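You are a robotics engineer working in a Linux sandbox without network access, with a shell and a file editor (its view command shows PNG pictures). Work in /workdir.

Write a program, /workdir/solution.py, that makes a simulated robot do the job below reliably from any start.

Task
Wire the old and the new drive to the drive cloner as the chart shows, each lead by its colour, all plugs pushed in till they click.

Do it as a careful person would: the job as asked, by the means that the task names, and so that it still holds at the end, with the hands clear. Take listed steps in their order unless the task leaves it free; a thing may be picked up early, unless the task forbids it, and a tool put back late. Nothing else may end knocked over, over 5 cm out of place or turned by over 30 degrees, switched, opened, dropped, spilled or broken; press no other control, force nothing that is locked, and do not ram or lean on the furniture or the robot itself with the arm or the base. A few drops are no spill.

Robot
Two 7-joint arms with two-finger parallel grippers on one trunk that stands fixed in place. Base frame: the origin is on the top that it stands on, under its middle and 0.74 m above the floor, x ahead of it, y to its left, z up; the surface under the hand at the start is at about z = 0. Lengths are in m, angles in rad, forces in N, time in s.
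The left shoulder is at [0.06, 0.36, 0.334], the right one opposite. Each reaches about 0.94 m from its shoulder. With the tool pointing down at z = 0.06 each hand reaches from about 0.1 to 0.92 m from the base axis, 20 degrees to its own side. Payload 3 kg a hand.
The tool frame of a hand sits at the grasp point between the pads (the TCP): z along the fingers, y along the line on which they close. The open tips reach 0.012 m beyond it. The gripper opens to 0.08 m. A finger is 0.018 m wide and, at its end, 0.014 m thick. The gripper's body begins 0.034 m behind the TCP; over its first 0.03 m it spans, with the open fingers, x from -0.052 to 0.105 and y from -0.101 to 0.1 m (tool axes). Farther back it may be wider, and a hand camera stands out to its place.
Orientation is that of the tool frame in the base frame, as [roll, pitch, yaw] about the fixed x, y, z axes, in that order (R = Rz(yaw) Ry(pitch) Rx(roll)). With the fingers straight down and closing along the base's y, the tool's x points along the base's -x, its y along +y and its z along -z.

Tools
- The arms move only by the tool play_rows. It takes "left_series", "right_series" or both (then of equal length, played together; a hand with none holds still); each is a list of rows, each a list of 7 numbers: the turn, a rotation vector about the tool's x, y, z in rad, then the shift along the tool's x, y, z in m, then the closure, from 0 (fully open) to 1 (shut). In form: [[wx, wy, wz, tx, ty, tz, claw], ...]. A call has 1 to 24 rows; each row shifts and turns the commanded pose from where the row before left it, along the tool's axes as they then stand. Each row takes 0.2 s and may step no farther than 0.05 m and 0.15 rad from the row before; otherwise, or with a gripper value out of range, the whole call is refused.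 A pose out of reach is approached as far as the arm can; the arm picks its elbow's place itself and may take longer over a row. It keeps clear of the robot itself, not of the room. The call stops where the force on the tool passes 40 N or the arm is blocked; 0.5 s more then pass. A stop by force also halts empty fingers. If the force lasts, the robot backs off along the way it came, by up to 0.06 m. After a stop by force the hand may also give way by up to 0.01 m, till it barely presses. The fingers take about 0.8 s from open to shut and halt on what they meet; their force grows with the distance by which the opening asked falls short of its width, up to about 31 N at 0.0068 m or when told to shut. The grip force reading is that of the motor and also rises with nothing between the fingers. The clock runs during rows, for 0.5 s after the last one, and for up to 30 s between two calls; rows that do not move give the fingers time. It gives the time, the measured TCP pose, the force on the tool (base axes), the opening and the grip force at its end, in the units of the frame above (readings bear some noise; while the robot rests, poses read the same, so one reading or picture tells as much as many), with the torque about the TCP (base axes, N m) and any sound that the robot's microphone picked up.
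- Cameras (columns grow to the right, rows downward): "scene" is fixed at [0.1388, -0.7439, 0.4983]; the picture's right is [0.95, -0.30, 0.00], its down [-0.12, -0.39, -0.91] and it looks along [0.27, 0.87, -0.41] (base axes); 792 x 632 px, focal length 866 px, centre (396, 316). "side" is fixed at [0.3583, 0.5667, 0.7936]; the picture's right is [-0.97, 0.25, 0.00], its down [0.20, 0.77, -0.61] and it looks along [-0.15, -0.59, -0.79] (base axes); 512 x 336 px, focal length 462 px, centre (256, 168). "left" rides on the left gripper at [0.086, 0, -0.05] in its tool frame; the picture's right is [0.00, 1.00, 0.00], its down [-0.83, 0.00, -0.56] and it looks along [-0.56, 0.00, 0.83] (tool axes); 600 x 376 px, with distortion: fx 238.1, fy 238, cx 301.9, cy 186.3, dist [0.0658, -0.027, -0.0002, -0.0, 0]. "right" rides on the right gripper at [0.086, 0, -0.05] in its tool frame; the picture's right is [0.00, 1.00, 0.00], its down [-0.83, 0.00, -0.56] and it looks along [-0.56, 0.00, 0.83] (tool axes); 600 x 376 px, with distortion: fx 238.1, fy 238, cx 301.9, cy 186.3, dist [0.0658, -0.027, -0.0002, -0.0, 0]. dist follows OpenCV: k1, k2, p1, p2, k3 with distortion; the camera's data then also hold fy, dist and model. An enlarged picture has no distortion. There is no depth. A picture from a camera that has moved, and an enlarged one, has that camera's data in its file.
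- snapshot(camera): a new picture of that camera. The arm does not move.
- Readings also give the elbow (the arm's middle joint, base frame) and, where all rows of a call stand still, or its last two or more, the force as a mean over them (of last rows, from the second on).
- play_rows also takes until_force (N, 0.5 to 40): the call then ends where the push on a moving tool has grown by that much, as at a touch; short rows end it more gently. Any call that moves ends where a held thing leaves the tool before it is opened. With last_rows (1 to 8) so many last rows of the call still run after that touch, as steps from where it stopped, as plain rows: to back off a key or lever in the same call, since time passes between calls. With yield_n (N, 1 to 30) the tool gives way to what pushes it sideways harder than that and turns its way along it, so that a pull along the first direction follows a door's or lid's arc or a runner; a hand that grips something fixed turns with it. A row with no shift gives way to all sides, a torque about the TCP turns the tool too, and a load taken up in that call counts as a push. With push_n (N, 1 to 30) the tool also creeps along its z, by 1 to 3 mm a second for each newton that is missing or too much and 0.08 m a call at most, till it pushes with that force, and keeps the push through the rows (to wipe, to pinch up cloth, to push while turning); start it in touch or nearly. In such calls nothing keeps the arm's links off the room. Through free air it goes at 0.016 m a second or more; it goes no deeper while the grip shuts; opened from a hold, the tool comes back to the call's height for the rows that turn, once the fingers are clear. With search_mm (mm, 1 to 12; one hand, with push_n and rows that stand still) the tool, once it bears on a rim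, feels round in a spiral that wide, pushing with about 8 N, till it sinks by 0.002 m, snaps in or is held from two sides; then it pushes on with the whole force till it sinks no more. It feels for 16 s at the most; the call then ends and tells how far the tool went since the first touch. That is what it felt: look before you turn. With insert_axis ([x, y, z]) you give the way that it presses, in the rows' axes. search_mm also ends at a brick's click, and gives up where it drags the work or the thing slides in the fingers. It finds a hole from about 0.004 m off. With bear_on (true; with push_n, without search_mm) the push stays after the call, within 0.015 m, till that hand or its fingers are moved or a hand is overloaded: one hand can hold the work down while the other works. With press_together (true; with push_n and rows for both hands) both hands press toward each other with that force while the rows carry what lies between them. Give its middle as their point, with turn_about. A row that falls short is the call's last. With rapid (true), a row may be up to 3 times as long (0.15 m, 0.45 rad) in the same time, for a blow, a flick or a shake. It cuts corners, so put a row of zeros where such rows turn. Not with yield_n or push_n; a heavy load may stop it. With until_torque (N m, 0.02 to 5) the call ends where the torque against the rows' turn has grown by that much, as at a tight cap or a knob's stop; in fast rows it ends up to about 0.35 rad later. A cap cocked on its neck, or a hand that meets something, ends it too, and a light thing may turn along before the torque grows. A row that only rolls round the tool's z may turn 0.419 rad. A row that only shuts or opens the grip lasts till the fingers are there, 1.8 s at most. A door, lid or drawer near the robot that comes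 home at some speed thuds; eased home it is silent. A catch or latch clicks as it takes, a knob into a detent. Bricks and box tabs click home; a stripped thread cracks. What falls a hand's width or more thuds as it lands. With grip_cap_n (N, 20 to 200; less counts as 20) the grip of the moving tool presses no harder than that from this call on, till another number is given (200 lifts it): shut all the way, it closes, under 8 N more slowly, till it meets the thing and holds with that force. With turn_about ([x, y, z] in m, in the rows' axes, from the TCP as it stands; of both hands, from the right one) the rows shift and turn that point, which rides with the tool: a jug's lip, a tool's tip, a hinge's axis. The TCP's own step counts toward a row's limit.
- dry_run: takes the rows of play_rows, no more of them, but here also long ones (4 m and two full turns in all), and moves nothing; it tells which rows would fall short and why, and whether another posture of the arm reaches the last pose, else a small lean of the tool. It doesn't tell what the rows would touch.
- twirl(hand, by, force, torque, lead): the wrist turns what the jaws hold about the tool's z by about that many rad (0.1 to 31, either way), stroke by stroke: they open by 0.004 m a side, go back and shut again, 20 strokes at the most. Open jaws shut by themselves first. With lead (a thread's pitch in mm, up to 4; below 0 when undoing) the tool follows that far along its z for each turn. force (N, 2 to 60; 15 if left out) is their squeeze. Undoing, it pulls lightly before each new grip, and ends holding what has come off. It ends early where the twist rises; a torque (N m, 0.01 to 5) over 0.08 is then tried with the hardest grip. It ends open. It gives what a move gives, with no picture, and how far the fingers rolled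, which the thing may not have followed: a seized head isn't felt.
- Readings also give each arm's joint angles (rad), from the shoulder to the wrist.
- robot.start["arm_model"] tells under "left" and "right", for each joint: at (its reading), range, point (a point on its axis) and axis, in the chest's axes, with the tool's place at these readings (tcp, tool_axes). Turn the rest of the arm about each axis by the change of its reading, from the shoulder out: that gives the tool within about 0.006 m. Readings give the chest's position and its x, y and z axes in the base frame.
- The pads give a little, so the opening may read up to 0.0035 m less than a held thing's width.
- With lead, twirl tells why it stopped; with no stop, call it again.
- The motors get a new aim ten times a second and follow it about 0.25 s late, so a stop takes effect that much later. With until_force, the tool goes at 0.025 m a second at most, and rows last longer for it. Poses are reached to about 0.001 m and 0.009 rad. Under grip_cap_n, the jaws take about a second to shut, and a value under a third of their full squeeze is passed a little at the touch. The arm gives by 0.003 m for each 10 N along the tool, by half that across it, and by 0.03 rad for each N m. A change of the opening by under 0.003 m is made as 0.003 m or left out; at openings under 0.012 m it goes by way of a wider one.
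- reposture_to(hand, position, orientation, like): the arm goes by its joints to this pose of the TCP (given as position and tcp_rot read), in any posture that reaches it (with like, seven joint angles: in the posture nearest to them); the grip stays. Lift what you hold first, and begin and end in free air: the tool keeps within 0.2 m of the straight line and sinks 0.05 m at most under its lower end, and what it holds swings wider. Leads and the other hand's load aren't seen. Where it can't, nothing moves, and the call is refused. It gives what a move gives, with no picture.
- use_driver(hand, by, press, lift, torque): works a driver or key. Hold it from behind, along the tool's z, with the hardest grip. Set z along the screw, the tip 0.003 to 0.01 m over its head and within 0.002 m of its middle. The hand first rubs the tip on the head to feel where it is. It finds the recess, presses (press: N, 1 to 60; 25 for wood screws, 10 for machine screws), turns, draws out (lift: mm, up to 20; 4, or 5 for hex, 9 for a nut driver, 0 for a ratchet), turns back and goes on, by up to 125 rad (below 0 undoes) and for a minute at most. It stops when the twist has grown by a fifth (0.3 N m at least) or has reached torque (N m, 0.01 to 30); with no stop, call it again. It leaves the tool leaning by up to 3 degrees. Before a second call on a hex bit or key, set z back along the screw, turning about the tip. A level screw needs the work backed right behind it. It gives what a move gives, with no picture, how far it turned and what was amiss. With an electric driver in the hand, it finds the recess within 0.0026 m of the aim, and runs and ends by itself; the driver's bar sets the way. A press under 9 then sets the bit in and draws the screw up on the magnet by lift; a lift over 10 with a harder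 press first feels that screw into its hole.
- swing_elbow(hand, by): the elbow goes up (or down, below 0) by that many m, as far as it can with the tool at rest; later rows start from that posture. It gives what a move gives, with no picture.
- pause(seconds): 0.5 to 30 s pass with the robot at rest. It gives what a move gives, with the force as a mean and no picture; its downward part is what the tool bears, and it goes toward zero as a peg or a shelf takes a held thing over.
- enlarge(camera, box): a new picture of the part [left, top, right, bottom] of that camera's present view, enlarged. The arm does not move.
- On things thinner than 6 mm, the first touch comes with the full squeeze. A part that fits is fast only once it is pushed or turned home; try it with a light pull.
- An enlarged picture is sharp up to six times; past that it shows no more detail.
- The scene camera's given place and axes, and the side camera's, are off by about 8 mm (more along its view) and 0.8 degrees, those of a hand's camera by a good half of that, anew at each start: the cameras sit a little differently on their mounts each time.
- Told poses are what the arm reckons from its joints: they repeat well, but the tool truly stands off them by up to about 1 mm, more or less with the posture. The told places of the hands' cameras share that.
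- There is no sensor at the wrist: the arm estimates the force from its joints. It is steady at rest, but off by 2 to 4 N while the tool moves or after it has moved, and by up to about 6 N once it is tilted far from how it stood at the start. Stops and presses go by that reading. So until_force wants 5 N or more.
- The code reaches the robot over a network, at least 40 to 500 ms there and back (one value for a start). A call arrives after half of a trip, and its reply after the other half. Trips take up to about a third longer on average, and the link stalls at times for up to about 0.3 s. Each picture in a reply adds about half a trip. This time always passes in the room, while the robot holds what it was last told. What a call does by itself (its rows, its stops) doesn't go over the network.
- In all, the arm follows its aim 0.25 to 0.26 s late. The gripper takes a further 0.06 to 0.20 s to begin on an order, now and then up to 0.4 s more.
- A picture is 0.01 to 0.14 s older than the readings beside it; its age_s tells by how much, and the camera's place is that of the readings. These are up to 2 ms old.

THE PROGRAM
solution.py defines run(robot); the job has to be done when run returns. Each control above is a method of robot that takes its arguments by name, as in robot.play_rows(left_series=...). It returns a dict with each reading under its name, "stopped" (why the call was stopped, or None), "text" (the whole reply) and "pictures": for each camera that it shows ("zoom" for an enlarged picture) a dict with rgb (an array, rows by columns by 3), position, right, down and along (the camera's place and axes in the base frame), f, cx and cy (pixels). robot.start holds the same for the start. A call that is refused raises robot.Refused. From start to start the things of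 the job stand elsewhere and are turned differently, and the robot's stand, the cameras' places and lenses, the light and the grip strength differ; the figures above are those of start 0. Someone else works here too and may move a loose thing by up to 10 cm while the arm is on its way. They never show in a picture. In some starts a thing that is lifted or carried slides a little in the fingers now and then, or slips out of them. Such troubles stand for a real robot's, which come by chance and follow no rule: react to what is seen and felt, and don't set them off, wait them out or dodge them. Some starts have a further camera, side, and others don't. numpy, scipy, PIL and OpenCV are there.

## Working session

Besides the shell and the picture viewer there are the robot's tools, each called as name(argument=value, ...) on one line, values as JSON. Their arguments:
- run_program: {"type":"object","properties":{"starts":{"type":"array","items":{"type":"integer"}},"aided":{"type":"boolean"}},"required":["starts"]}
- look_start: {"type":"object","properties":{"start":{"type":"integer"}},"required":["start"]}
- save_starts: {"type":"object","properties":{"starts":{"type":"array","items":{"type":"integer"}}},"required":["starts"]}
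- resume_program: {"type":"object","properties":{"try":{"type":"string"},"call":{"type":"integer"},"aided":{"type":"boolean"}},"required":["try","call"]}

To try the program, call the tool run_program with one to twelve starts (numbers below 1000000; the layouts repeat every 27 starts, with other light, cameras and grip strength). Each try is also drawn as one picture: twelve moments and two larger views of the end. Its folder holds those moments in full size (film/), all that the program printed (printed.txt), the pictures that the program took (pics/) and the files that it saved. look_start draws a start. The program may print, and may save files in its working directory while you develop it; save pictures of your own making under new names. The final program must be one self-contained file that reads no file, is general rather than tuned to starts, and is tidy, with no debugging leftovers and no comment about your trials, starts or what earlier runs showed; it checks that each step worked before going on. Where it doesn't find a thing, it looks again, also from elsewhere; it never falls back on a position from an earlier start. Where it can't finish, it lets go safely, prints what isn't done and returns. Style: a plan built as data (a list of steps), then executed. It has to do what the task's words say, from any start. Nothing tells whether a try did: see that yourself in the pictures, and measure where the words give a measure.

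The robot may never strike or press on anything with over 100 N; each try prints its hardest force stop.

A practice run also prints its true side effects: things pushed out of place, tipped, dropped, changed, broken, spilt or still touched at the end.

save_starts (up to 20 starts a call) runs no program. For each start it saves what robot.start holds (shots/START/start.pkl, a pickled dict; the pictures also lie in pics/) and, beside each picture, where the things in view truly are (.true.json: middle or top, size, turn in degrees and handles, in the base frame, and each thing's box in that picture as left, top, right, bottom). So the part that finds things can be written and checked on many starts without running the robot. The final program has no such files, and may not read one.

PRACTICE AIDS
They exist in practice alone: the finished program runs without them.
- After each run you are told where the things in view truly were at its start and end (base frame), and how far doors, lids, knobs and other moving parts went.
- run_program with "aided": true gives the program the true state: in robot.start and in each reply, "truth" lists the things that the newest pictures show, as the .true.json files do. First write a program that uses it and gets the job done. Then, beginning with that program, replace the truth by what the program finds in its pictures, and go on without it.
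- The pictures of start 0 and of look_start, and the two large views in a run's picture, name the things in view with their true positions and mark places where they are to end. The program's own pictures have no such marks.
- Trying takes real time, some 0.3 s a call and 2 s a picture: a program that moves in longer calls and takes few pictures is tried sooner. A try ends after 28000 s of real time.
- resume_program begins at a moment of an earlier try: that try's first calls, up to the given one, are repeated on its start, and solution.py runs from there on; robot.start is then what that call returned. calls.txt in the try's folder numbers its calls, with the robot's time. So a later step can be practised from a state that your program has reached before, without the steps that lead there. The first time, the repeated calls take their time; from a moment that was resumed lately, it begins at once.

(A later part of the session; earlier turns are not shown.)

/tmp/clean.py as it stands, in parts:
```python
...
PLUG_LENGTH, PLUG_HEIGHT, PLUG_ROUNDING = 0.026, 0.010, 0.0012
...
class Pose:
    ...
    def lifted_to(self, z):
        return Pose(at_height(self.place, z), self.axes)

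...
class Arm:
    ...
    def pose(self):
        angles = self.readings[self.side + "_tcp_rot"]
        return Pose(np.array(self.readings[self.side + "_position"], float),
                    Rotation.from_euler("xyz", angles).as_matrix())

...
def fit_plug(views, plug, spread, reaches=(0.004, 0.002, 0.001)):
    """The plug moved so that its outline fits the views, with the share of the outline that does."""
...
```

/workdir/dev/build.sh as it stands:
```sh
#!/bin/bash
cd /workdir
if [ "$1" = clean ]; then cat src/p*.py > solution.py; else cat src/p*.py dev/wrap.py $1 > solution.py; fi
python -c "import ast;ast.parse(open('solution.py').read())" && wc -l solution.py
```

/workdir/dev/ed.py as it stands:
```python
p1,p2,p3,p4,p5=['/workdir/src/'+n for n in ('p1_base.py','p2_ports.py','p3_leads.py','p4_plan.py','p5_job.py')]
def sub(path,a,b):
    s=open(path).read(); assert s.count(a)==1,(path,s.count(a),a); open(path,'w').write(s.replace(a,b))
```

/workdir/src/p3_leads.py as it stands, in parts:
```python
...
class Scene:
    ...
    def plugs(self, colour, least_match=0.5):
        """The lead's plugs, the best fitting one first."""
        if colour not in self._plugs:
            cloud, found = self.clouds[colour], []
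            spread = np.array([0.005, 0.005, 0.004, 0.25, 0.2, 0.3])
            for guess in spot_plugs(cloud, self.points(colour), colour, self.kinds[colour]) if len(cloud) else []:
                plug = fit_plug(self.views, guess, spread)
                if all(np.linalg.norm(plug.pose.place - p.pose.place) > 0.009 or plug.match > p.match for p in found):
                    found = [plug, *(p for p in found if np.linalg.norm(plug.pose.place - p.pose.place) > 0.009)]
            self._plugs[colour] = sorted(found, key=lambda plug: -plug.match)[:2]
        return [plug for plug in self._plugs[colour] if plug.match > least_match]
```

```bash
cd /workdir && cat src/p5_job.py dev/wrap.py
```

```text
# ---------------------------------------------------------------- the job

# Camera places for mapping the leads: toward the arm's own side, out from the devices, and the lean.
SURVEY_STATIONS = ((0.22, 0.0, -0.75), (0.08, 0.16, -0.32), (-0.06, 0.0, -0.75), (-0.2, 0.16, -0.32))
STANDOFF = TONGUE_LENGTH + 0.011


def seat_of(port, gap=0.0):
    """The pose of a plug that is home in the port, or that stands `gap` short of it."""
    return port.pose.shifted(-(PLUG_LENGTH / 2 + gap) * port.pose.axes[:, 0])


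def centred(hold):
    """A plug's pose in the tool once the fingers have squared it between them."""
    level = tool_pose(np.zeros(3), 0.0)
    plug = level @ hold
    return level.inverse() @ Pose(plug.place * [1, 0, 1], turn([0.0, -plug.pitch, 0.0]))


class Job:
    """What is known of the bench, and the actions that the steps are made of."""

    def __init__(self, robot):
        self.arms = [Arm(robot, side) for side in SHOULDERS]
        self.row = self.scene = self.colour = None
        self.wiring, self.kinds, self.order = [], {}, []
        self.turns = dict.fromkeys(COLOURS, 0)
        self.clicked, self.doubtful, self.checked = set(), set(), set()
        self.tried = []
        self.hold = self.origin = None

    # ---- hands

    def park(self, arm):
        arm.aim_fingers(FULL_OPENING)
        arm.glide(arm.pose.lifted_to(max(arm.pose.place[2], 0.36)))
        arm.travel(tool_pose([0.3, 0.66 * arm.outward, 0.42], 0.6 * arm.outward), within=0.02)

    def park_both(self, attempt):
        for arm in sorted(self.arms, key=lambda arm: arm is not self.arm):
            self.park(arm)

    def use(self, arm):
        if arm is not self.arm:
            self.park(self.arm)
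            self.arm = arm

    def easiest_arm(self, *poses):
        return min(self.arms, key=lambda arm: max(map(arm.strain, poses)) + 0.001 * (arm is not self.arm))

    def let_go(self):
        """Open the fingers a little, then wide once they are over the leads, and raise the hand."""
        arm = self.arm
        self.origin = self.scene = None
        if arm.pose.place[2] < HOVER_Z - 0.01:
            if arm.claw > 0.99:
                arm.set_fingers(max(arm.opening + 0.009, 0.016))
                arm.glide(arm.pose.shifted(0.014 * UP), stride=0.007)
                arm.set_fingers(0.045)
            arm.glide(arm.pose.lifted_to(HOVER_Z), stride=0.02)

    def recover(self):
        """After a setback: put back what the hand still holds, and let go."""
        arm = self.arm
        if self.origin is not None and arm.opening > 0.001:
            here = arm.pose
            if here.place[2] > 0.035:
                here = here.shifted(-0.012 * self.row.axes[:, 0]).lifted_to(CARRY_Z)
            arm.glide(here, self.origin.lifted_to(here.place[2]), stride=0.015, until_force=12)
            arm.lower_to(arm.pose.lifted_to(self.origin.place[2]))
        self.let_go()

    # ---- looking

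    def look_from(self, place, yaw, lean, points=None):
        self.arm.aim_fingers(FULL_OPENING)
        self.arm.travel(tool_pose_for_camera(place, yaw, lean), within=0.03)
        self.arm.set_fingers(FULL_OPENING)
        return self.arm.look(points)

    def find_devices(self, attempt):
        place = np.array([[0.24, 0.0, 0.38], [0.3, 0.1, 0.4], [0.3, -0.1, 0.4]])[attempt % 3]
        self.row = find_row(self.look_from(place, 0.0, -0.26))
        if self.row is None:
            raise Setback("the devices are not seen")

    def find_ports(self, attempt, arm):
        """Measure the ports with this arm's camera, which calibrates the camera as well."""
        self.use(arm)
        arm.calibration, views, pads = Calibration(), [], None
        for index, aside in enumerate(arm.outward * np.array([0.2, 0.12, 0.0, -0.12, -0.2]) * (1 - 0.1 * attempt)):
            depth, height = ((0.13, 0.18), (0.17, 0.21))[(index + attempt) % 2]
            part = self.row.to_base(box_corners([0.0, 0.15, 0.02]) + [0.0, aside, 0.035])
            views.append(self.look_from(self.row.to_base([-depth, aside, height]), self.row.yaw, 0.0, part))
            if index == attempt:
                fingers = arm.look(arm.pose.to_base(box_corners([0.02, 0.058, 0.012])))
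                pads = sight_pads(fingers, arm.pose, arm.opening)
        arm.ports, mount = adjust_ports(self.row, pads, views)
        arm.calibration = Calibration(mount, white_balance(pads))
        middle = np.mean([port.pose.place for port in arm.ports], axis=0)
        self.row = level_pose(at_height(middle, 0.0), arm.ports[0].pose.yaw)

    def read_wiring(self, attempt):
        """Read from the chart which colour goes to which port; each lead must join ports of one kind."""
        place = self.row.to_base([0.03 * attempt, 0.0, 0.38])
        whole = self.look_from(place, self.row.yaw, 0.0)
        pixels = np.concatenate(list(chart_lines(whole, self.row).values()))
        box = box_corners([45.0, 20.0, 0.0])[:, :2]
        close = self.arm.look(whole.camera.place + whole.rays((pixels[::5, None] + box).reshape(-1, 2)))
        wiring = read_chart(chart_lines(close, self.row))
        kinds = {(colour, port.kind) for colour, port in zip(wiring, self.arm.ports)}
        if len(wiring) != PORT_COUNT or len(kinds) != len(COLOURS):
            raise Setback("the chart is not made out")
        self.wiring, self.kinds, self.order = wiring, dict(kinds), list(COLOURS)

    def survey(self, attempt):
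        """Map the leads, unless the map still holds; each further attempt looks from other places."""
        if any("pop" in arm.heard for arm in self.arms):
            self.check_ports(attempt)
        if self.scene is None:
            width, depth, height = ((1.0, 0.0, 0.32), (0.8, 0.04, 0.3), (0.6, 0.07, 0.33))[attempt % 3]
            stations = [(self.row.to_base([-out - depth, self.arm.outward * aside * width, height]), lean + 2 * depth)
                        for aside, out, lean in SURVEY_STATIONS]
            if self.arm.outward * self.row.to_local(self.arm.pose.place)[1] < 0:
                stations.reverse()
            views = [self.look_from(place, self.row.yaw, lean) for place, lean in stations]
            self.scene = Scene(views, self.row, self.kinds)
        return [self.lead(colour, 0.6 if attempt < 3 else 0.3) for colour in self.order]

    def ports_of(self, colour):
        return [index for index, wanted in enumerate(self.wiring) if wanted == colour]

    def lead(self, colour, least_match):
        """A lead as the map shows it; a plug that is seen in its port without a click is in doubt."""
        indices, plugs = self.ports_of(colour), self.scene.plugs(colour, least_match)
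        seats = [seat_of(self.arm.ports[index]) for index in indices]
        for index, seat in zip(indices, seats):
            elsewhere = [plug for plug in plugs if np.linalg.norm(plug.pose.place - seat.place) > 0.008]
            if len(elsewhere) < len(plugs) and index not in self.clicked:
                self.clicked.add(index)
                self.doubtful.add(index)
                self.checked.discard(index)
            plugs = elsewhere
        home = {end for end, index in enumerate(indices) if index in self.clicked}
        plugs = sorted(plugs[:2 - len(home)], key=lambda plug: -self.row.to_local(plug.pose.place)[1])
        return Lead(colour, self.row, seats, home, dict(zip(sorted({0, 1} - home), plugs)))

    def surroundings(self, leads, lead, end):
        earlier = [other for rank, other in enumerate(leads)
                   if other is not lead and (rank < leads.index(lead) or len(other.home) == 2)]
        return Surroundings(self.scene, lead, end, earlier, self.tried, self.arms)

    # ---- handling

    def take(self, grip):
        """Check from close by that the plug still lies there, then go down and grip."""
        arm, self.scene = self.arm, None
        self.tried.append(grip.tool.place)
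        hover = grip.tool.lifted_to(HOVER_Z)
        nearer = hover.shifted((grip.plug.pose.place - hover.place) * LEVEL / 2)
        arm.aim_fingers(grip.opening)
        arm.travel(nearer if arm.strain(nearer) <= arm.strain(hover) + 0.005 else hover)
        spread = np.array([0.002, 0.002, 0.0005, 0.1, 0.1, 0.1])
        plug = fit_plug([arm.look(grip.plug.frame(0.01))], grip.plug, spread, CLOSE_REACHES)
        shift = (plug.pose.place - grip.plug.pose.place) * LEVEL
        if plug.match < 0.55 * grip.plug.match or np.linalg.norm(shift) > 0.006:
            raise Setback(f"the {plug.colour} plug is no longer where it was seen")
        tool = grip.tool.shifted(shift).turned(0.0 if grip.slack else wrapped(plug.pose.yaw - grip.plug.pose.yaw))
        if device_gap(tool, self.row) < 0.002:
            tool = grip.tool
        above = tool.lifted_to(max(GUARDED_Z, tool.place[2] + 0.015))
        arm.move(tool.lifted_to(HOVER_Z), above, within=0.001, stride=0.02)
        if arm.lower_to(tool) > 0.0055:
            raise Setback(f"the fingers come down on something beside the {plug.colour} plug")
        arm.set_fingers(0.0)
        least, most = (0.0008, 0.0085) if grip.slack else 2 * plug.half[1] + np.array([-0.003, 0.001])
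        if not least < arm.opening < most:
            raise Setback(f"the fingers close to {arm.opening:.4f} m on the {plug.colour} lead")
        self.origin, self.hold = arm.pose, centred(arm.pose.inverse() @ plug.pose)
        return plug

    def slide_back(self, plug):
        """Draw the gripped plug back along the top, so that its tongue does not lift a cord."""
        self.arm.glide(self.arm.pose.shifted(0.0015 * UP - 0.02 * heading(plug.pose.yaw)), stride=0.005, until_force=12)

    def draw_out(self, candidates, must_gain):
        """Bring that one of the plugs to a better place for which it is easiest; tell whether one was moved."""
        best = (np.inf, None, None, None)
        for around in candidates:
            for grip, arm in product(around.drawing_grips(), self.arms):
                price = grip.cost + 100 * arm.strain(grip.tool) + 0.3 * (arm is not self.arm)
                if arm.strain(grip.tool) < 0.02 and price < best[0]:
                    cost, goal = around.open_place(grip, arm, must_gain)
                    best = min(best, (price + cost, grip, arm, goal), key=lambda choice: choice[0])
        _, grip, arm, goal = best
        if goal is None:
            return False
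        self.use(arm)
        self.checked.clear()
        plug = self.take(grip)
        if not grip.slack:
            self.slide_back(plug)
        height = max(arm.pose.place[2], TIP + (0.012 if grip.slack else 0.014))
        arm.carry(arm.pose.lifted_to(height), goal.lifted_to(height))
        arm.lower_to(goal)
        self.tried.pop()
        self.let_go()
        return True

    def measure_hold(self, plug, port):
        """Measure how the plug sits between the fingers, and where the port shows beside it."""
        arm = self.arm
        expected = plug.at(arm.pose @ self.hold)
        view = arm.look(np.concatenate([expected.frame(0.003), port.pose.to_base(box_corners([0.0, 0.014, 0.007]))]))
        spread = np.array([0.004, 0.0007, 0.003, 0.02, 0.2, 0.02])
        for ahead, pitch in product((0.0, -0.005, 0.005), (0.0, -0.3, 0.3)):
            start = expected.at(expected.pose.nudged(np.array([ahead, 0, 0, 0, pitch, 0])))
            held = fit_plug([view], start, spread, (0.003, 0.002, 0.001, 0.0005))
            if held.match > 0.7:
                break
        else:
            raise Setback(f"the {plug.colour} plug is not made out between the fingers")
        self.hold = arm.pose.inverse() @ held.pose
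        for _, seen in find_rims(view, port.pose, (0.018, -0.01, 0.01)):
            eye, spot = port.pose.to_local([view.camera.place, seen.pose.place])
            on_face = spot - (spot - eye) * spot[0] / (spot[0] - eye[0])
            if seen.kind == port.kind and np.linalg.norm(on_face) < 0.003:
                return Port(port.kind, port.pose.shifted(port.pose.axes @ on_face))
        return port

    def offering(self, port, gap):
        """The tool pose that holds the plug square to the port, `gap` short of home."""
        seat = seat_of(port, gap)
        tool = tool_pose(np.zeros(3), port.pose.yaw, max(-(tool_pose(np.zeros(3), 0.0) @ self.hold).pitch, -0.03))
        return tool.shifted(seat.place - (tool @ self.hold).place)

    def push_home(self, port):
        """Push straight in, feeling for the opening; tell whether the plug clicked."""
        arm, inward = self.arm, port.pose.axes[:, 0]
        clicks = arm.heard.count("snap")
        arm.play([np.zeros(6)] * 5, push_n=30, search_mm=4, insert_axis=list(map(float, inward @ arm.pose.axes)))
        short = -seat_of(port).to_local((arm.pose @ self.hold).place)[0]
        if arm.heard.count("snap") == clicks and short < 0.005:
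            arm.glide(arm.pose.shifted(0.012 * inward), stride=0.001, until_force=24)
        return arm.heard.count("snap") > clicks

    def plug_in(self, grip, index):
        """Carry a plug to its port, push it in till it clicks, let go, and see that it sits."""
        arm, port = self.arm, self.arm.ports[index]
        self.checked.clear()
        plug = self.take(grip)
        self.slide_back(plug)
        arm.carry(arm.pose.lifted_to(CARRY_Z), self.offering(port, STANDOFF + 0.02).lifted_to(CARRY_Z))
        for _ in range(3):
            arm.carry(self.offering(port, STANDOFF), within=0.001)
            seen = self.measure_hold(plug, port)
            home = self.offering(seen, 0.0)
            if not -0.013 < self.hold.place[0] < 0.0025 or abs(home.pitch) > 0.45 or device_gap(home, self.row) < 0:
                raise Setback(f"the {plug.colour} plug has slid too far between the fingers")
            arm.carry(self.offering(seen, TONGUE_LENGTH + 0.003), within=0.0007)
            if self.push_home(seen):
                break
            arm.glide(arm.pose.shifted(-0.015 * port.pose.axes[:, 0]), stride=0.005)
        else:
            raise Setback(f"the {plug.colour} plug does not click into port {index + 1}")
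        self.clicked.add(index)
        self.tried.pop()
        self.let_go()
        self.check_port(index)
        if index not in self.clicked:
            raise Setback(f"the {plug.colour} plug has not stayed in port {index + 1}")

    def check_port(self, index):
        """From just above a port, see whether its plug is there; if it is in doubt, press it home again."""
        port = self.arm.ports[index]
        home = Plug(self.wiring[index], port.kind, seat_of(port))
        spread = np.array([0.004, 0.001, 0.0001, 0.03, 0.05, 0.05])
        plug = fit_plug([self.arm.look(home.frame(0.008))], home, spread, CLOSE_REACHES)
        offset = home.pose.to_local(plug.pose.place)
        if plug.match < 0.45 or np.any(np.abs(offset[1:]) > 0.004):
            self.clicked.discard(index)
        elif index in self.doubtful or offset[0] < -0.0015:
            self.doubtful.add(index)
            self.take(Grip(plug, side_grip_pose(plug), 2 * plug.half[1] + 0.011, 0.0, 0.0))
            self.origin = None
            self.push_home(port)
            self.let_go()
        self.doubtful.discard(index)
        self.checked.add(index)

    # ---- the steps of the wiring

    def check_ports(self, attempt):
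        """Look at the plugs not seen since a lead was last handled; after a pop, all are in doubt."""
        for arm in self.arms:
            if "pop" in arm.heard:
                self.doubtful, self.checked = set(self.clicked), set()
            arm.heard = ""
        for index in sorted(self.clicked - self.checked):
            port = self.arm.ports[index]
            hover = side_grip_pose(Plug(self.wiring[index], port.kind, seat_of(port))).lifted_to(HOVER_Z)
            self.use(self.easiest_arm(hover))
            self.arm.aim_fingers(0.04)
            self.arm.travel(hover)
            self.check_port(index)

    def choose_lead(self, attempt):
        """Settle the order of the leads that are not in yet, and take up the first of them."""
        self.colour = None
        if len(self.clicked) < PORT_COUNT:
            leads = self.survey(attempt)
            self.order = lead_order(self.scene, leads, self.turns)
            self.colour = next((colour for colour in self.order if set(self.ports_of(colour)) - self.clicked), None)
        if self.colour:
            self.turns[self.colour] += 1

    def make_room(self, attempt):
        """Move the plugs of later leads away from where this lead is going to hang."""
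        for _ in range(6 - 2 * attempt if self.colour else 0):
            leads = self.survey(attempt)
            current = leads[self.order.index(self.colour)]
            in_the_way = [self.surroundings(leads, lead, end) for lead in leads for end, plug in lead.loose.items()
                          if lead is not current and current.overhang(plug.pose.place) > 0.003]
            if not self.draw_out(in_the_way, must_gain=True):
                return

    def connect_end(self, attempt, ends):
        """Plug in an end of the lead, so that `ends` of them are in; first bring its plugs to good places."""
        for draws in range(6):
            if not self.colour or len(self.clicked.intersection(self.ports_of(self.colour))) >= ends:
                return
            leads = self.survey(attempt)
            lead = leads[self.order.index(self.colour)]
            if len(lead.home) + len(lead.loose) < 2:
                if draws < 2 and self.uncover(leads, lead):
                    continue
                if attempt < 3 or not lead.loose:
                    raise Setback(f"a {lead.colour} plug is not seen")
            plugs = [self.surroundings(leads, lead, end) for end in lead.loose]
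            choices, awkward = self.ways_in(plugs, tolerance=1.0 + draws + attempt)
            unease = min((choice[0] for choice in choices), default=0.0)
            if awkward and (draws < 3 or len(awkward) == len(plugs)) and self.draw_out(awkward, must_gain=False):
                continue
            if unease > 0.01 and draws < 5 and self.draw_out(plugs, must_gain=True):
                continue
            if not choices:
                raise Setback(f"there is no room to grip the {lead.colour} lead")
            _, grip, arm, index = min(choices, key=lambda choice: choice[0] + 0.002 * choice[1].cost)
            self.use(arm)
            self.plug_in(grip, index)
        if len(self.clicked.intersection(self.ports_of(self.colour))) < ends:
            raise Setback(f"the {self.colour} plug is still hard to get at")

    def uncover(self, leads, lead):
        """Move away a plug that lies on this lead and may hide one of its plugs; tell whether there was one."""
        cloud = self.scene.clouds[lead.colour]
        on_top = [self.surroundings(leads, other, end) for other in leads for end, plug in other.loose.items()
                  if other is not lead and plug.pose.place[2] > 0.008
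                  and np.any(np.linalg.norm(cloud - plug.pose.place, axis=1) < 0.04)]
        return self.draw_out(on_top, must_gain=False)

    def ways_in(self, plugs, tolerance):
        """The ways to plug in a lead's loose ends, each with its partner's unease; and the awkward plugs."""
        choices, awkward = [], []
        for around in plugs:
            lead, end = around.lead, around.end
            approach = side_grip_pose(around.plug.at(lead.seats[end]), back=STANDOFF + 0.02).lifted_to(CARRY_Z)
            grips = [(grip, self.easiest_arm(grip.tool, approach)) for grip in around.side_grips()]
            grips = [(grip, arm) for grip, arm in grips if max(map(arm.strain, (grip.tool, approach))) < 0.02]
            if not grips or grips[0][0].clash + 2.5 * grips[0][0].shallow + 3 * around.caught() > tolerance:
                awkward.append(around)
            if grips:
                partner = lead.loose.get(1 - end)
                unease = lead.unease(1 - end, partner.pose.place, around.earlier) if partner else 0.0
                choices.append((unease, *grips[0], self.ports_of(lead.colour)[end]))
        return choices, awkward


# ---------------------------------------------------------------- the plan

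@dataclass
class Step:
    aim: str
    action: object
    arguments: tuple = ()
    attempts: int = 3
    essential: bool = False


def build_plan(job):
    """All steps of the job. The spare rounds do nothing unless a lead is left over."""
    preparation = [Step("move the hands out of the view", job.park_both, essential=True),
                   Step("find the devices", job.find_devices, essential=True),
                   *(Step(f"find the ports with the {arm.side} camera", job.find_ports, (arm,), 4, essential=True)
                     for arm in job.arms),
                   Step("read the chart", job.read_wiring, essential=True)]
    one_lead = [Step("choose the next lead", job.choose_lead),
                Step("make room for the lead", job.make_room),
                Step("plug in one end of the lead", job.connect_end, (1,), 5),
                Step("plug in the other end of the lead", job.connect_end, (2,), 5)]
    check = [Step("check the plugs", job.check_ports)]
    spare_rounds = 2 * (2 * one_lead + check)
    return preparation + len(COLOURS) * one_lead + check + spare_rounds


def carry_out(job, step):
    """Try a step till it works or its attempts are used up; tell whether it worked."""
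    setbacks = (Setback, job.arm.robot.Refused)
    for attempt in range(step.attempts):
        try:
            step.action(attempt, *step.arguments)
            return True
        except setbacks as setback:
            print(f"Trying to {step.aim}: {setback}.")
            with suppress(*setbacks):
                job.recover()
    return False


def run(robot):
    job = Job(robot)
    for step in build_plan(job):
        if not carry_out(job, step) and step.essential:
            break
    carry_out(job, Step("clear the hands", job.park_both))
    missing = [f"port {index + 1}" for index in range(PORT_COUNT) if index not in job.clicked - job.doubtful]
    print(f"Not done: no plug sits in {', '.join(missing)} (from the left)." if missing else "All plugs are in.")


# ================= development instrumentation (not part of the final program)
import pickle as _pk, functools as _ft, time as _tm
_LOG=open('log.txt','w'); _N=[0]; _J=[None]
def _mm(v): return np.round(np.asarray(v)*1000,1).tolist()
def _log(*a):
    j=_J[0]
    print('[%d t=%.0f]'%(_N[0],max(a.readings['clock'] for a in j.arms) if j else 0),*a,file=_LOG,flush=True)
def _wrapm(cls,name,before=None,after=None):
    f=getattr(cls,name)
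    @_ft.wraps(f)
    def g(*a,**k):
        if before: before(*a,**k)
        try: r=f(*a,**k)
        except Setback as e:
            if not getattr(e,'logged',0): _log('SETBACK in',name,e); e.logged=1
            raise
        if after: after(r,*a,**k)
        return r
    setattr(cls,name,g)
_wrapm(Job,'__init__',after=lambda r,j,robot:_J.__setitem__(0,j))
def _pl(p): return '%s %s yaw %.0f pitch %.0f roll %.0f m%.2f'%(p.colour,_mm(p.pose.place),np.degrees(p.pose.yaw),np.degrees(p.pose.pitch),np.degrees(np.arctan2(p.pose.axes[2,1],p.pose.axes[2,2])),p.match)
def _tl(t): return '%s yaw %.0f lean %.0f'%(_mm(t.place),np.degrees(yaw_of(-t.axes[:,0])),-np.degrees(t.pitch))
def _aplay(r,arm,steps,**o):
    _N[0]+=(len(steps)+23)//24
    R=arm.readings
    if r: r=r.replace('the force on the tool changed by as much as was asked','TOUCH').replace('it sank and bears again, or is held from two sides','SANK').split('; the commanded')[0].replace('stopped in ','')
    if r or 'push_n' in o or R.get('heard'): _log('  play',arm.side,[v for k,v in o.items() if k!='insert_axis'],'->',r,R.get('heard'),_mm(arm.pose.place),'F',R[arm.side+'_contact_force'],'w',R[arm.side+'_width'],[v for k,v in R.items() if 'since the first' in k])
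_wrapm(Arm,'play',after=_aplay)
_V=[0]
def _vinit(r,v,picture,cal):
    _N[0]+=1; _V[0]+=1; v.n=_N[0]
    _pk.dump(dict(pic={k:(cv2.imencode('.png',np.asarray(x))[1] if k=='rgb' else x) for k,x in picture.items()},mount=cal.mount,gains=cal.gains),open('v%04d.pkl'%v.n,'wb'))
_wrapm(View,'__init__',after=_vinit)
def _survey(leads,j,*a):
    sc=j.scene
    if getattr(sc,'logged',0): return
    sc.logged=1
    _log('survey',j.arm.side,[v.n for v in sc.views])
    for c in COLOURS:
        for p in sc.plugs(c,0.2): _log('      ',_pl(p))
    _pk.dump(dict(views=[v.n for v in sc.views],row=(j.row.place,j.row.axes),clicked=set(j.clicked),order=list(j.order),tried=list(j.tried),side=j.arm.side,ports=[(p.kind,p.pose.place,p.pose.axes) for p in j.arm.ports]),open('s%04d.pkl'%_N[0],'wb'))
_wrapm(Job,'survey',after=_survey)
_fit=fit_plug
def fit_plug(views,plug,spread,*a):
    r=_fit(views,plug,spread,*a)
    if len(views)==1:
        _log('  fit',views[0].n,_pl(r),'moved',_mm(plug.pose.to_local(r.pose.place)))
        im=np.clip(views[0].rgb,0,255).astype(np.uint8)
        for p in views[0].project(r.pose.to_base(outline(r,r.pose.to_local(views[0].camera.place))[0])): cv2.circle(im,(int(np.clip(p[0],-9,999)+.5),int(np.clip(p[1],-9,999)+.5)),1,(255,255,255),-1)
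        cv2.imwrite('fit%04d.jpg'%views[0].n,im[...,::-1])
    return r
_wrapm(Job,'find_ports',after=lambda r,j,a,arm:_log('ports',arm.side,'mount',_mm(arm.calibration.mount),[_mm(p.pose.place) for p in arm.ports]))
_wrapm(Job,'read_wiring',after=lambda r,j,a:_log('wiring',j.wiring))
_wrapm(Job,'choose_lead',after=lambda r,j,a:j.colour and _log('#### order',j.order,j.colour))
_wrapm(Job,'connect_end',before=lambda j,a,e:j.colour and _log('== connect',j.colour,e,'attempt',a))
_wrapm(Job,'take',before=lambda j,g:_log('take',j.arm.side,_pl(g.plug),'tool',_tl(g.tool),'clash %.1f cost %.1f slack %.3f strain %.3f'%(g.clash,g.cost,g.slack,j.arm.strain(g.tool))),after=lambda r,j,g:_log('  took w',j.arm.opening,_tl(j.arm.pose),j.arm.readings[j.arm.side+'_joint angles']))
_wrapm(Job,'draw_out',before=lambda j,pl,must_gain:pl and _log('DRAW',[(p.plug.colour,p.end) for p in pl],must_gain),after=lambda r,j,pl,must_gain:pl and _log('  drawn',r,_tl(j.arm.pose)))
_wrapm(Surroundings,'open_place',after=lambda r,su,g,*a:_log('       option',g.plug.colour,_mm(g.plug.pose.place),'slack %.3f grip %.1f place %.1f'%(g.slack,g.cost,r[0]),r[1] and _tl(r[1])))
_wrapm(Job,'make_room')
_wrapm(Job,'ways_in',after=lambda r,j,*a,**k:_log('  ways',[(i,'unease %.3f clash %.1f'%(u,g.clash),arm.side) for u,g,arm,i in r[0]],'awkward',[p.end for p in r[1]]))
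def _trav(r,arm,*a,**k):
    _N[0]+=1
    if arm.readings['stopped']: _log('  TRAVEL STOP',arm.readings['stopped'])
_wrapm(Arm,'travel',after=_trav)
_wrapm(Job,'plug_in',before=lambda j,g,i:_log('PLUG into',i))
_wrapm(Job,'measure_hold',after=lambda r,j,pl,port:_log('  hold',_mm(j.hold.place),'pitch %.1f'%np.degrees((tool_pose(np.zeros(3),0.0)@j.hold).pitch),'rim',_mm(port.pose.to_local(r.pose.place)) if r is not port else None))
_wrapm(Job,'push_home',after=lambda r,j,port:_log('  pushed',r,'short',_mm(seat_of(port).to_local((j.arm.pose@j.hold).place))))
for _n in ('check_port','check_ports','find_devices','park'): _wrapm(Job,_n)

_LIMIT=1500
def _watch(*a,**k):
    j=_J[0]
    if max(m.readings['clock'] for m in j.arms)>_LIMIT: raise SystemExit('dev time limit')
_wrapm(Job,'survey',before=_watch)
import builtins as _b
def print(*a,**k):
    if k: return _b.print(*a,**k)
    if not str(a[0]).startswith('Trying'): _log('PRINT',*a); _b.print(*a)
```

```bash
cd /workdir && grep -H "mount" runs/018_start*/log.txt runs/017_start*/log.txt | cut -c1-260
```

```text
runs/018_start19/log.txt:[25 t=27] ports left mount [4.7, 1.6, 4.5, -2.0, -3.0, -1.6] [[415.2, 180.7, 36.0], [415.1, 120.7, 36.0], [415.1, 22.5, 36.1], [415.0, -24.6, 36.2], [414.9, -74.6, 36.3], [414.9, -121.6, 36.4], [414.7, -219.6, 36.6], [414.4, -279.4, 37
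runs/018_start19/log.txt:[44 t=48] ports right mount [2.3, 1.4, 2.9, -6.7, 11.4, -0.1] [[415.8, 179.9, 36.0], [415.6, 119.8, 36.2], [415.3, 21.8, 36.2], [415.3, -25.2, 36.2], [415.2, -75.2, 36.1], [415.1, -122.2, 36.1], [414.9, -220.3, 36.3], [414.7, -280.2, 3
runs/018_start22/log.txt:[28 t=31] ports left mount [-0.4, 2.5, 4.9, -4.8, -5.7, 3.1] [[414.4, 180.2, 36.3], [414.8, 120.3, 36.1], [415.1, 22.3, 36.0], [415.0, -24.7, 36.1], [415.0, -74.6, 36.2], [415.2, -121.5, 36.1], [415.4, -219.6, 36.1], [415.4, -279.6, 36
runs/018_start22/log.txt:[48 t=55] ports right mount [-2.7, 1.0, 3.8, 3.1, 2.7, -5.4] [[415.5, 180.0, 36.4], [415.6, 120.0, 36.2], [415.5, 22.1, 36.3], [415.5, -25.0, 36.2], [415.5, -75.0, 36.1], [415.6, -122.0, 36.0], [415.6, -220.2, 35.8], [415.7, -280.3, 35
runs/018_start23/log.txt:[23 t=25] ports left mount [-5.8, -1.9, 4.8, 4.0, 8.4, 1.2] [[414.6, 180.3, 37.0], [415.0, 120.5, 36.6], [415.2, 22.6, 36.5], [415.3, -24.4, 36.6], [415.3, -74.3, 36.5], [415.5, -121.3, 36.4], [416.0, -219.4, 36.0], [416.5, -279.6, 35.
runs/018_start23/log.txt:[41 t=44] ports right mount [0.4, 4.0, -3.0, -1.1, 2.6, 3.9] [[414.2, 180.2, 36.2], [414.4, 120.3, 36.0], [414.5, 22.4, 36.1], [414.6, -24.6, 36.0], [414.6, -74.6, 36.0], [414.7, -121.6, 36.0], [414.8, -219.6, 35.9], [414.9, -279.7, 36
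runs/018_start24/log.txt:[25 t=36] ports left mount [-1.0, 2.1, 4.1, 1.9, 6.5, -1.2] [[414.4, 279.7, 36.3], [414.7, 219.9, 36.0], [414.8, 121.8, 36.0], [414.6, 74.8, 36.2], [414.6, 24.9, 36.2], [414.7, -22.0, 36.1], [414.6, -119.9, 36.2], [414.6, -179.8, 36.3]
runs/018_start24/log.txt:[45 t=67] ports right mount [0.8, 1.6, 7.2, 4.0, 9.5, 5.8] [[413.9, 280.0, 36.8], [414.4, 220.3, 36.4], [414.5, 122.2, 36.2], [414.4, 75.2, 36.2], [414.6, 25.2, 36.0], [414.5, -21.8, 36.0], [414.6, -119.9, 35.9], [414.8, -180.1, 35.7]]
runs/018_start25/log.txt:[23 t=25] ports left mount [6.2, -0.6, 0.2, 2.9, -1.8, -7.8] [[415.3, 180.1, 35.7], [415.1, 120.0, 36.0], [415.1, 21.8, 36.0], [415.0, -25.3, 36.0], [414.9, -75.3, 36.2], [414.8, -122.2, 36.3], [414.7, -220.1, 36.4], [414.5, -280.1, 36
runs/018_start25/log.txt:[43 t=46] ports right mount [6.2, 4.7, 2.3, 4.0, 1.9, -4.4] [[414.8, 180.2, 36.3], [414.6, 120.2, 36.5], [414.7, 22.2, 36.4], [414.7, -24.8, 36.4], [414.7, -74.9, 36.4], [414.8, -121.8, 36.2], [415.0, -219.9, 35.9], [415.0, -280.1, 35.
runs/018_start26/log.txt:[28 t=32] ports left mount [2.1, 2.3, -3.9, -2.7, 3.0, 4.2] [[415.3, 179.6, 36.3], [415.1, 119.5, 36.5], [415.0, 21.4, 36.7], [415.0, -25.6, 36.7], [414.9, -75.7, 36.9], [414.7, -122.7, 37.1], [414.6, -220.6, 37.3], [414.5, -280.6, 37.
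runs/018_start26/log.txt:[48 t=56] ports right mount [-0.2, -4.0, 7.1, -2.2, 5.4, -0.9] [[413.4, 180.9, 36.8], [413.8, 121.1, 36.5], [414.1, 23.0, 36.2], [414.2, -24.0, 36.2], [414.3, -74.1, 36.2], [414.4, -121.1, 36.2], [414.6, -219.2, 36.1], [414.6, -279.2, 
runs/018_start4/log.txt:[25 t=26] ports left mount [-5.8, -1.6, -2.2, -3.6, -4.2, -1.7] [[414.6, 230.1, 36.1], [414.7, 170.1, 36.0], [414.8, 72.0, 36.0], [414.7, 24.9, 36.1], [414.7, -25.1, 36.1], [414.7, -72.1, 36.1], [414.6, -170.1, 36.2], [414.5, -230.1, 36
runs/018_start4/log.txt:[48 t=48] ports right mount [1.6, -0.6, 7.4, -2.3, -6.6, -4.9] [[414.3, 230.6, 36.9], [414.6, 170.8, 36.5], [414.8, 72.8, 36.4], [414.9, 25.8, 36.3], [414.9, -24.2, 36.3], [414.9, -71.2, 36.2], [415.2, -169.4, 35.9], [415.4, -229.6, 35.
runs/018_start6/log.txt:[26 t=38] ports left mount [1.8, 1.8, -0.6, 1.2, 1.7, 1.9] [[416.7, 180.3, 35.9], [416.6, 120.1, 36.2], [416.4, 22.0, 36.6], [416.4, -25.1, 36.8], [416.5, -75.1, 36.8], [416.6, -122.1, 36.9], [416.7, -220.2, 37.2], [416.9, -280.4, 37.3]
runs/018_start6/log.txt:[44 t=67] ports right mount [-0.4, 2.5, -1.6, -8.1, 2.3, -5.1] [[414.3, 179.8, 36.6], [414.5, 119.9, 36.3], [414.6, 21.9, 36.2], [414.5, -25.0, 36.2], [414.5, -75.0, 36.2], [414.4, -122.0, 36.3], [414.5, -219.9, 36.1], [414.6, -280.0, 3
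runs/017_start10/log.txt:[25 t=28] ports left mount [1.7, 0.1, -1.4, -8.7, -1.2, -6.2] [[415.6, 229.9, 36.2], [415.6, 169.9, 36.2], [415.6, 71.8, 36.1], [415.5, 24.8, 36.0], [415.4, -25.2, 36.2], [415.3, -72.2, 36.2], [415.4, -170.1, 36.0], [415.4, -230.2, 35.
runs/017_start10/log.txt:[45 t=49] ports right mount [7.7, -5.1, -3.0, 4.4, -1.2, -0.9] [[416.2, 229.7, 36.3], [416.2, 169.8, 36.3], [416.1, 71.8, 36.2], [416.0, 24.8, 36.3], [416.0, -25.2, 36.3], [415.9, -72.2, 36.2], [415.8, -170.2, 36.2], [415.7, -230.3, 36
runs/017_start12/log.txt:[25 t=28] ports left mount [1.6, 0.3, 9.0, 0.4, 0.8, 0.9] [[415.2, 180.1, 36.3], [415.0, 120.0, 36.7], [415.0, 22.0, 36.6], [414.9, -25.0, 36.6], [414.9, -75.0, 36.7], [414.9, -121.9, 36.7], [415.1, -219.8, 36.4], [415.3, -280.0, 36.3]
runs/017_start12/log.txt:[45 t=51] ports right mount [0.1, -2.7, 1.4, -10.6, 4.3, -0.3] [[415.0, 180.6, 37.4], [415.2, 120.7, 37.2], [415.3, 22.7, 37.0], [415.5, -24.4, 36.8], [415.6, -74.4, 36.7], [415.6, -121.5, 36.7], [415.6, -219.5, 36.8], [415.5, -279.5, 
runs/017_start15/log.txt:[25 t=25] ports left mount [8.9, -1.0, -6.3, -6.4, 2.8, -7.1] [[415.1, 180.1, 36.2], [415.0, 120.1, 36.3], [415.0, 21.9, 36.2], [414.8, -25.2, 36.3], [414.6, -75.2, 36.6], [414.5, -122.2, 36.6], [414.5, -220.0, 36.7], [414.2, -279.9, 3
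runs/017_start15/log.txt:[45 t=45] ports right mount [0.6, 0.4, -5.7, -10.9, 0.8, 6.2] [[415.0, 179.4, 36.7], [415.1, 119.4, 36.7], [415.1, 21.4, 36.6], [415.1, -25.7, 36.6], [415.0, -75.7, 36.7], [414.9, -122.6, 36.7], [415.0, -220.6, 36.5], [415.2, -280.8, 3
runs/017_start16/log.txt:[25 t=26] ports left mount [0.3, -0.8, -8.5, 8.9, -1.2, -0.4] [[415.1, 180.7, 36.0], [415.2, 120.7, 36.1], [415.3, 22.7, 36.2], [415.4, -24.4, 36.2], [415.4, -74.4, 36.2], [415.5, -121.3, 36.2], [415.6, -219.3, 36.2], [415.6, -279.3, 3
runs/017_start16/log.txt:[43 t=46] ports right mount [0.6, 1.9, -8.7, -0.4, -0.3, 2.6] [[415.0, 180.3, 36.1], [415.0, 120.3, 36.1], [415.0, 22.3, 36.1], [414.9, -24.8, 36.2], [414.9, -74.8, 36.2], [414.8, -121.8, 36.2], [414.8, -219.8, 36.1], [414.7, -279.7, 3
runs/017_start18/log.txt:[23 t=26] ports left mount [-1.5, -2.4, 13.6, 1.9, -4.0, 4.8] [[414.6, 229.9, 36.1], [414.9, 170.1, 35.8], [414.9, 72.1, 36.2], [415.2, 25.0, 36.0], [415.1, -25.0, 36.2], [415.1, -72.0, 36.3], [414.9, -169.7, 36.7], [415.3, -229.8, 36.
runs/017_start18/log.txt:[41 t=49] ports right mount [-0.3, 3.0, 3.7, -9.6, -2.8, 1.3] [[415.2, 230.2, 36.1], [415.1, 170.2, 36.3], [415.1, 72.3, 36.3], [415.0, 25.3, 36.4], [415.1, -24.7, 36.3], [415.2, -71.6, 36.2], [415.2, -169.7, 36.1], [415.3, -229.8, 36.
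runs/017_start19/log.txt:[23 t=25] ports left mount [4.8, 1.7, 4.4, -2.0, -3.0, -1.2] [[415.6, 180.8, 36.0], [415.3, 120.6, 36.2], [415.0, 22.5, 36.4], [414.9, -24.6, 36.5], [414.8, -74.6, 36.6], [414.7, -121.6, 36.8], [414.7, -219.5, 36.8], [414.5, -279.4, 37
runs/017_start19/log.txt:[43 t=47] ports right mount [2.5, 2.1, 2.9, -3.8, 10.9, -0.4] [[415.1, 179.8, 36.3], [415.1, 119.9, 36.3], [415.2, 22.0, 36.1], [415.2, -25.1, 36.0], [415.1, -75.2, 36.2], [415.1, -122.2, 36.1], [415.1, -220.2, 36.0], [414.8, -280.2, 3
runs/017_start21/log.txt:[23 t=29] ports left mount [-0.1, -2.5, 7.3, -2.1, 1.0, -4.9] [[415.2, 180.3, 35.1], [415.0, 120.1, 35.6], [414.7, 22.1, 36.2], [414.7, -24.9, 36.2], [414.8, -74.9, 36.2], [414.9, -121.8, 36.2], [414.8, -219.8, 36.4], [414.7, -279.7, 3
runs/017_start21/log.txt:[43 t=55] ports right mount [-5.0, -3.5, 2.4, 0.6, -5.0, 2.1] [[414.8, 179.8, 36.3], [414.9, 119.8, 36.2], [414.7, 21.8, 36.3], [414.6, -25.2, 36.4], [414.6, -75.1, 36.4], [414.7, -122.1, 36.3], [414.7, -220.1, 36.3], [414.6, -280.2, 3
runs/017_start22/log.txt:[28 t=31] ports left mount [-0.4, 2.9, 4.7, -2.4, -6.5, 2.4] [[414.3, 180.0, 36.1], [414.4, 120.1, 36.1], [414.6, 22.2, 36.3], [414.7, -24.8, 36.2], [414.8, -74.8, 36.2], [414.9, -121.8, 36.1], [415.1, -219.8, 36.2], [414.9, -279.8, 36
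runs/017_start22/log.txt:[49 t=56] ports right mount [-2.5, 0.6, 3.5, 1.2, 1.9, -5.8] [[415.2, 179.9, 36.7], [415.3, 120.0, 36.6], [415.3, 22.0, 36.6], [415.3, -25.0, 36.5], [415.4, -75.0, 36.3], [415.3, -122.1, 36.4], [415.4, -220.2, 36.2], [415.4, -280.3, 36
runs/017_start4/log.txt:[26 t=26] ports left mount [-5.8, -1.1, -2.3, -3.4, -3.9, -1.9] [[414.8, 230.0, 36.6], [415.0, 170.1, 36.4], [415.0, 72.0, 36.4], [415.0, 24.9, 36.4], [415.0, -25.1, 36.4], [414.9, -72.1, 36.6], [414.9, -170.1, 36.6], [414.9, -230.0, 36
runs/017_start4/log.txt:[47 t=48] ports right mount [1.8, -0.7, 7.5, -2.1, -6.8, -4.7] [[414.4, 230.7, 36.7], [414.7, 170.9, 36.4], [414.8, 72.9, 36.3], [414.8, 25.9, 36.3], [414.9, -24.1, 36.1], [415.0, -71.2, 36.1], [415.1, -169.2, 36.0], [415.3, -229.3, 35.
runs/017_start5/log.txt:[24 t=27] ports left mount [1.9, -3.0, 10.8, 2.0, 2.8, 5.7] [[415.3, 180.1, 36.1], [415.0, 120.0, 36.3], [414.9, 22.0, 36.6], [414.8, -25.0, 36.6], [414.9, -74.9, 36.6], [414.8, -121.8, 36.6], [414.6, -219.7, 36.9], [414.4, -279.6, 37.1
runs/017_start5/log.txt:[44 t=50] ports right mount [-2.6, 7.2, 1.3, 0.9, 1.1, -1.5] [[414.2, 179.4, 36.7], [414.3, 119.6, 36.5], [414.4, 21.7, 36.4], [414.5, -25.3, 36.2], [414.5, -75.3, 36.1], [414.5, -122.3, 36.1], [414.5, -220.3, 36.1], [414.3, -280.3, 36.
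runs/017_start6/log.txt:[26 t=38] ports left mount [1.7, 2.5, -0.7, 6.3, 2.5, 1.9] [[415.8, 180.3, 36.0], [415.8, 120.2, 36.3], [415.9, 22.1, 36.4], [416.0, -25.0, 36.5], [416.1, -75.1, 36.5], [416.3, -122.1, 36.5], [416.5, -220.3, 36.6], [416.8, -280.5, 36.5]
runs/017_start6/log.txt:[46 t=70] ports right mount [-0.6, 2.4, -1.6, -6.8, 3.0, -5.3] [[414.1, 180.0, 36.3], [414.4, 120.1, 36.0], [414.4, 22.0, 36.0], [414.3, -24.9, 36.0], [414.3, -74.9, 36.0], [414.4, -121.9, 35.9], [414.6, -219.9, 35.6], [414.7, -280.1, 3
runs/017_start7/log.txt:[25 t=27] ports left mount [-2.9, -0.5, -5.4, -3.3, 5.0, 2.3] [[414.5, 179.9, 36.5], [414.7, 120.1, 36.3], [414.9, 22.1, 36.2], [415.0, -24.9, 36.3], [415.1, -74.9, 36.2], [415.2, -121.9, 36.2], [415.4, -220.0, 36.2], [415.5, -280.1, 36
runs/017_start7/log.txt:[45 t=48] ports right mount [-3.5, 5.7, -1.4, -5.3, 2.9, 2.1] [[414.0, 179.9, 36.4], [414.1, 120.0, 36.2], [414.2, 22.1, 35.9], [414.3, -25.0, 35.7], [414.4, -75.0, 35.6], [414.4, -122.0, 35.5], [414.6, -220.2, 35.2], [414.7, -280.5, 35
```

```bash
cd /workdir && grep -A9 "survey" runs/018_start23/log.txt | grep -v option | cut -c1-140 | head -70; ls runs/018_start23 | head -30; cat dev/t10.py; ls dev
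```

```text
[57 t=60] survey right [48, 51, 54, 57]
[57 t=60]        red [270.3, 206.6, 4.5] yaw -19 pitch 2 roll -3 m1.00
[57 t=60]        red [242.4, 120.6, 5.4] yaw -18 pitch 2 roll -1 m0.98
[57 t=60]        yellow [311.1, 63.1, 5.6] yaw -18 pitch 1 roll -3 m0.98
[57 t=60]        yellow [282.4, -22.4, 6.0] yaw -20 pitch 3 roll -2 m0.97
[57 t=60]        green [371.1, -145.4, 5.5] yaw -13 pitch 1 roll 7 m0.98
[57 t=60]        green [391.4, -57.6, 5.8] yaw -13 pitch 2 roll -7 m0.97
[57 t=60]        blue [265.7, -137.7, 5.5] yaw -2 pitch 3 roll 11 m0.93
[57 t=60]        blue [262.3, -227.6, 4.8] yaw -2 pitch 1 roll 6 m0.91
[57 t=60] #### order ['yellow', 'blue', 'green', 'red'] yellow
--
[84 t=95] survey right [75, 78, 81, 84]
[84 t=95]        red [270.2, 206.4, 4.9] yaw -19 pitch 2 roll -4 m0.98
[84 t=95]        red [242.4, 120.7, 5.1] yaw -18 pitch 2 roll -1 m0.98
[84 t=95]        yellow [311.1, 63.2, 5.3] yaw -18 pitch 1 roll -3 m0.98
[84 t=95]        yellow [283.0, 8.8, 5.2] yaw -1 pitch 0 roll -2 m0.97
[84 t=95]        green [371.1, -145.4, 5.2] yaw -13 pitch 1 roll 6 m0.98
[84 t=95]        green [391.4, -57.6, 5.4] yaw -13 pitch 1 roll -7 m0.98
[84 t=95]        blue [265.6, -137.8, 5.1] yaw -3 pitch 2 roll 11 m0.92
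[84 t=95]        blue [262.2, -227.8, 4.5] yaw -2 pitch 1 roll 6 m0.91
[84 t=95]   ways [(1, 'unease 0.000 clash 0.0', 'right'), (2, 'unease 0.004 clash 0.0', 'right')] awkward []
--
[115 t=143] survey right [106, 109, 112, 115]
[115 t=143]        red [270.4, 206.2, 5.1] yaw -18 pitch 2 roll -4 m1.00
[115 t=143]        red [242.2, 120.5, 5.6] yaw -18 pitch 2 roll -0 m0.94
[115 t=143]        yellow [295.8, -0.5, 5.6] yaw -45 pitch 2 roll 1 m0.99
[115 t=143]        yellow [402.0, 120.1, 36.1] yaw 0 pitch 3 roll 10 m0.88
[115 t=143]        green [391.4, -57.7, 5.9] yaw -13 pitch 1 roll -8 m0.98
[115 t=143]        green [371.2, -145.3, 5.5] yaw -13 pitch 0 roll 6 m0.98
[115 t=143]        blue [265.7, -137.6, 5.5] yaw -2 pitch 3 roll 11 m0.96
[115 t=143]        blue [262.3, -227.6, 5.1] yaw -2 pitch 1 roll 3 m0.91
[115 t=143]   ways [(2, 'unease 0.000 clash 0.0', 'right')] awkward []
--
[147 t=192] survey right [138, 141, 144, 147]
[147 t=192]        red [270.2, 206.4, 5.1] yaw -19 pitch 2 roll -3 m1.00
[147 t=192]        red [243.9, 118.4, 5.4] yaw -19 pitch 2 roll -1 m0.99
[147 t=192]        yellow [401.9, 22.7, 36.1] yaw 1 pitch 1 roll -2 m0.95
[147 t=192]        yellow [401.9, 120.6, 36.1] yaw -0 pitch 2 roll 10 m0.91
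[147 t=192]        green [371.0, -145.2, 5.3] yaw -13 pitch 0 roll 5 m0.99
[147 t=192]        green [391.2, -57.5, 5.7] yaw -13 pitch 1 roll -8 m0.97
[147 t=192]        blue [265.4, -137.7, 5.4] yaw -2 pitch 2 roll 11 m0.95
[147 t=192]        blue [262.1, -227.6, 4.8] yaw -2 pitch 2 roll 5 m0.92
[147 t=192] #### order ['yellow', 'blue', 'green', 'red'] blue
--
[176 t=233] survey right [167, 170, 173, 176]
[176 t=233]        red [270.4, 206.6, 4.5] yaw -19 pitch 2 roll -4 m1.00
[176 t=233]        red [243.9, 118.4, 4.9] yaw -19 pitch 2 roll -1 m0.98
[176 t=233]        yellow [402.1, 22.6, 36.1] yaw 1 pitch 1 roll -2 m0.96
[176 t=233]        yellow [402.1, 120.6, 35.6] yaw -0 pitch 3 roll 10 m0.89
[176 t=233]        green [370.4, -144.4, 5.2] yaw -17 pitch 0 roll 6 m0.97
[176 t=233]        green [312.8, -8.7, 5.3] yaw 12 pitch 1 roll -6 m0.96
[176 t=233]        blue [265.5, -138.0, 5.7] yaw -3 pitch 3 roll 22 m0.94
[176 t=233]        blue [262.2, -227.9, 4.5] yaw -2 pitch 1 roll 3 m0.93
[176 t=233] DRAW [('green', 1)] True
--
[206 t=279] survey left [197, 200, 203, 206]
[206 t=279]        red [270.7, 208.4, 5.1] yaw -18 pitch 1 roll -7 m0.97
[206 t=279]        red [244.2, 120.5, 4.6] yaw -19 pitch 3 roll -6 m0.90
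[206 t=279]        yellow [403.0, 122.4, 35.6] yaw -0 pitch 1 roll -1 m0.86
[206 t=279]        yellow [403.1, 24.6, 35.7] yaw 2 pitch 1 roll 7 m0.84
[206 t=279]        green [281.2, -34.0, 4.7] yaw 12 pitch -0 roll -8 m0.80
[206 t=279]        green [232.9, -180.5, 2.5] yaw -18 pitch 2 roll 5 m0.77
[206 t=279]        blue [263.6, -226.7, 3.2] yaw -1 pitch 5 roll -6 m0.75
[206 t=279]        blue [266.5, -136.2, 2.9] yaw -1 pitch 1 roll 7 m0.74
[206 t=279] == connect blue 1 attempt 0
--
[234 t=317] survey left [225, 228, 231, 234]
[234 t=317]        red [270.8, 208.2, 5.7] yaw -18 pitch 1 roll -7 m0.95
[234 t=317]        red [244.4, 120.4, 4.9] yaw -19 pitch 3 roll -4 m0.89
[234 t=317]        yellow [403.0, 122.4, 36.0] yaw -0 pitch 1 roll 0 m0.88
calls.txt
film
film.png
fit0060.jpg
fit0087.jpg
fit0095.jpg
fit0102.jpg
fit0118.jpg
fit0127.jpg
fit0134.jpg
fit0150.jpg
fit0181.jpg
fit0209.jpg
fit0237.jpg
fit0266.jpg
fit0274.jpg
fit0281.jpg
fit0297.jpg
fit0326.jpg
fit0355.jpg
fit0364.jpg
fit0371.jpg
fit0387.jpg
fit0414.jpg
fit0442.jpg
fit0451.jpg
fit0458.jpg
fit0474.jpg
fit0501.jpg
fit0529.jpg
"""t10.py run n : decisions of the planner on a saved survey"""
from common import *
import time
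run=sys.argv[1]; n=int(sys.argv[2]) if len(sys.argv)>2 else surveys(run)[0]
sc=getscene(run,n)
class R:
    start=pickle.load(open('/workdir/shots/0/start.pkl','rb'))
    class Refused(Exception): pass
job=S.Job(R); job.row=sc.row; job.scene=sc
for a in job.arms: a.ports=sc.ports
job.wiring='red yellow yellow red blue green green blue'.split(); job.kinds=KINDS
job.order=sc.d.get('order',list(S.COLOURS)); job.clicked=set(sc.d['clicked']); job.tried=list(sc.d.get('tried',[]))
mm=lambda v:np.round(np.asarray(v)*1000).tolist()
class Done(Exception): pass
def take(g): print('TAKE',job.arm.side,g.plug.colour,mm(g.plug.pose.place),'slack',g.slack,'clash %.1f cost %.1f'%(g.clash,g.cost),mm(g.tool.place),round(np.degrees(g.tool.facing))); raise Done
job.take=take; job.park=lambda a:None
op=S.Surroundings.open_place
def op2(su,g,arm,mg):
    r=op(su,g,arm,mg); print('   opt',g.plug.colour,mm(g.plug.pose.place),arm.side,'slack %.3f grip %.1f place %.1f'%(g.slack,g.cost,r[0]),r[1] and (mm(r[1].place-g.tool.place),round(np.degrees(r[1].facing-g.tool.facing)))); return r
S.Surroundings.open_place=op2
for c in S.COLOURS:
    for p in sc.plugs(c,0.2): print(c,mm(p.pose.place),round(np.degrees(p.pose.yaw)),'%.2f'%p.match)
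t=time.time()
try:
    if len(sys.argv)>3: job.colour=sys.argv[3]
    else: job.choose_lead(0)
    print(job.order,job.colour)
    job.make_room(0); print('room ok'); job.connect_end(0,1); job.connect_end(0,2)
except Done: pass
print('%.1fs'%(time.time()-t))
build.sh
cal0.npy
cal7.pkl
collect1.py
common.py
ed.py
fing.py
lay.py
lib0.py
m1.png
m2.png
m3.py
meas.py
mont.py
pick.py
seq.py
sum.sh
t1.py
t10.py
t11.py
t12.py
t2.py
t3.py
t4.py
t5.py
t6.py
t7.py
t8.py
t9.py
truths.py
wrap.py
x1.py
x2.py
x3.py
```

```bash
cd /workdir/dev && python - <<'E'
from ed import *
sub(p3,"""                plug = fit_plug(self.views, guess, spread)
""","""                plug = fit_plug(self.views, guess, spread)
                plug.pose = plug.pose.lifted_to(max(plug.pose.place[2], PLUG_HEIGHT / 2))
""")
E
cd .. && dev/build.sh
```

```text
1516 solution.py
```

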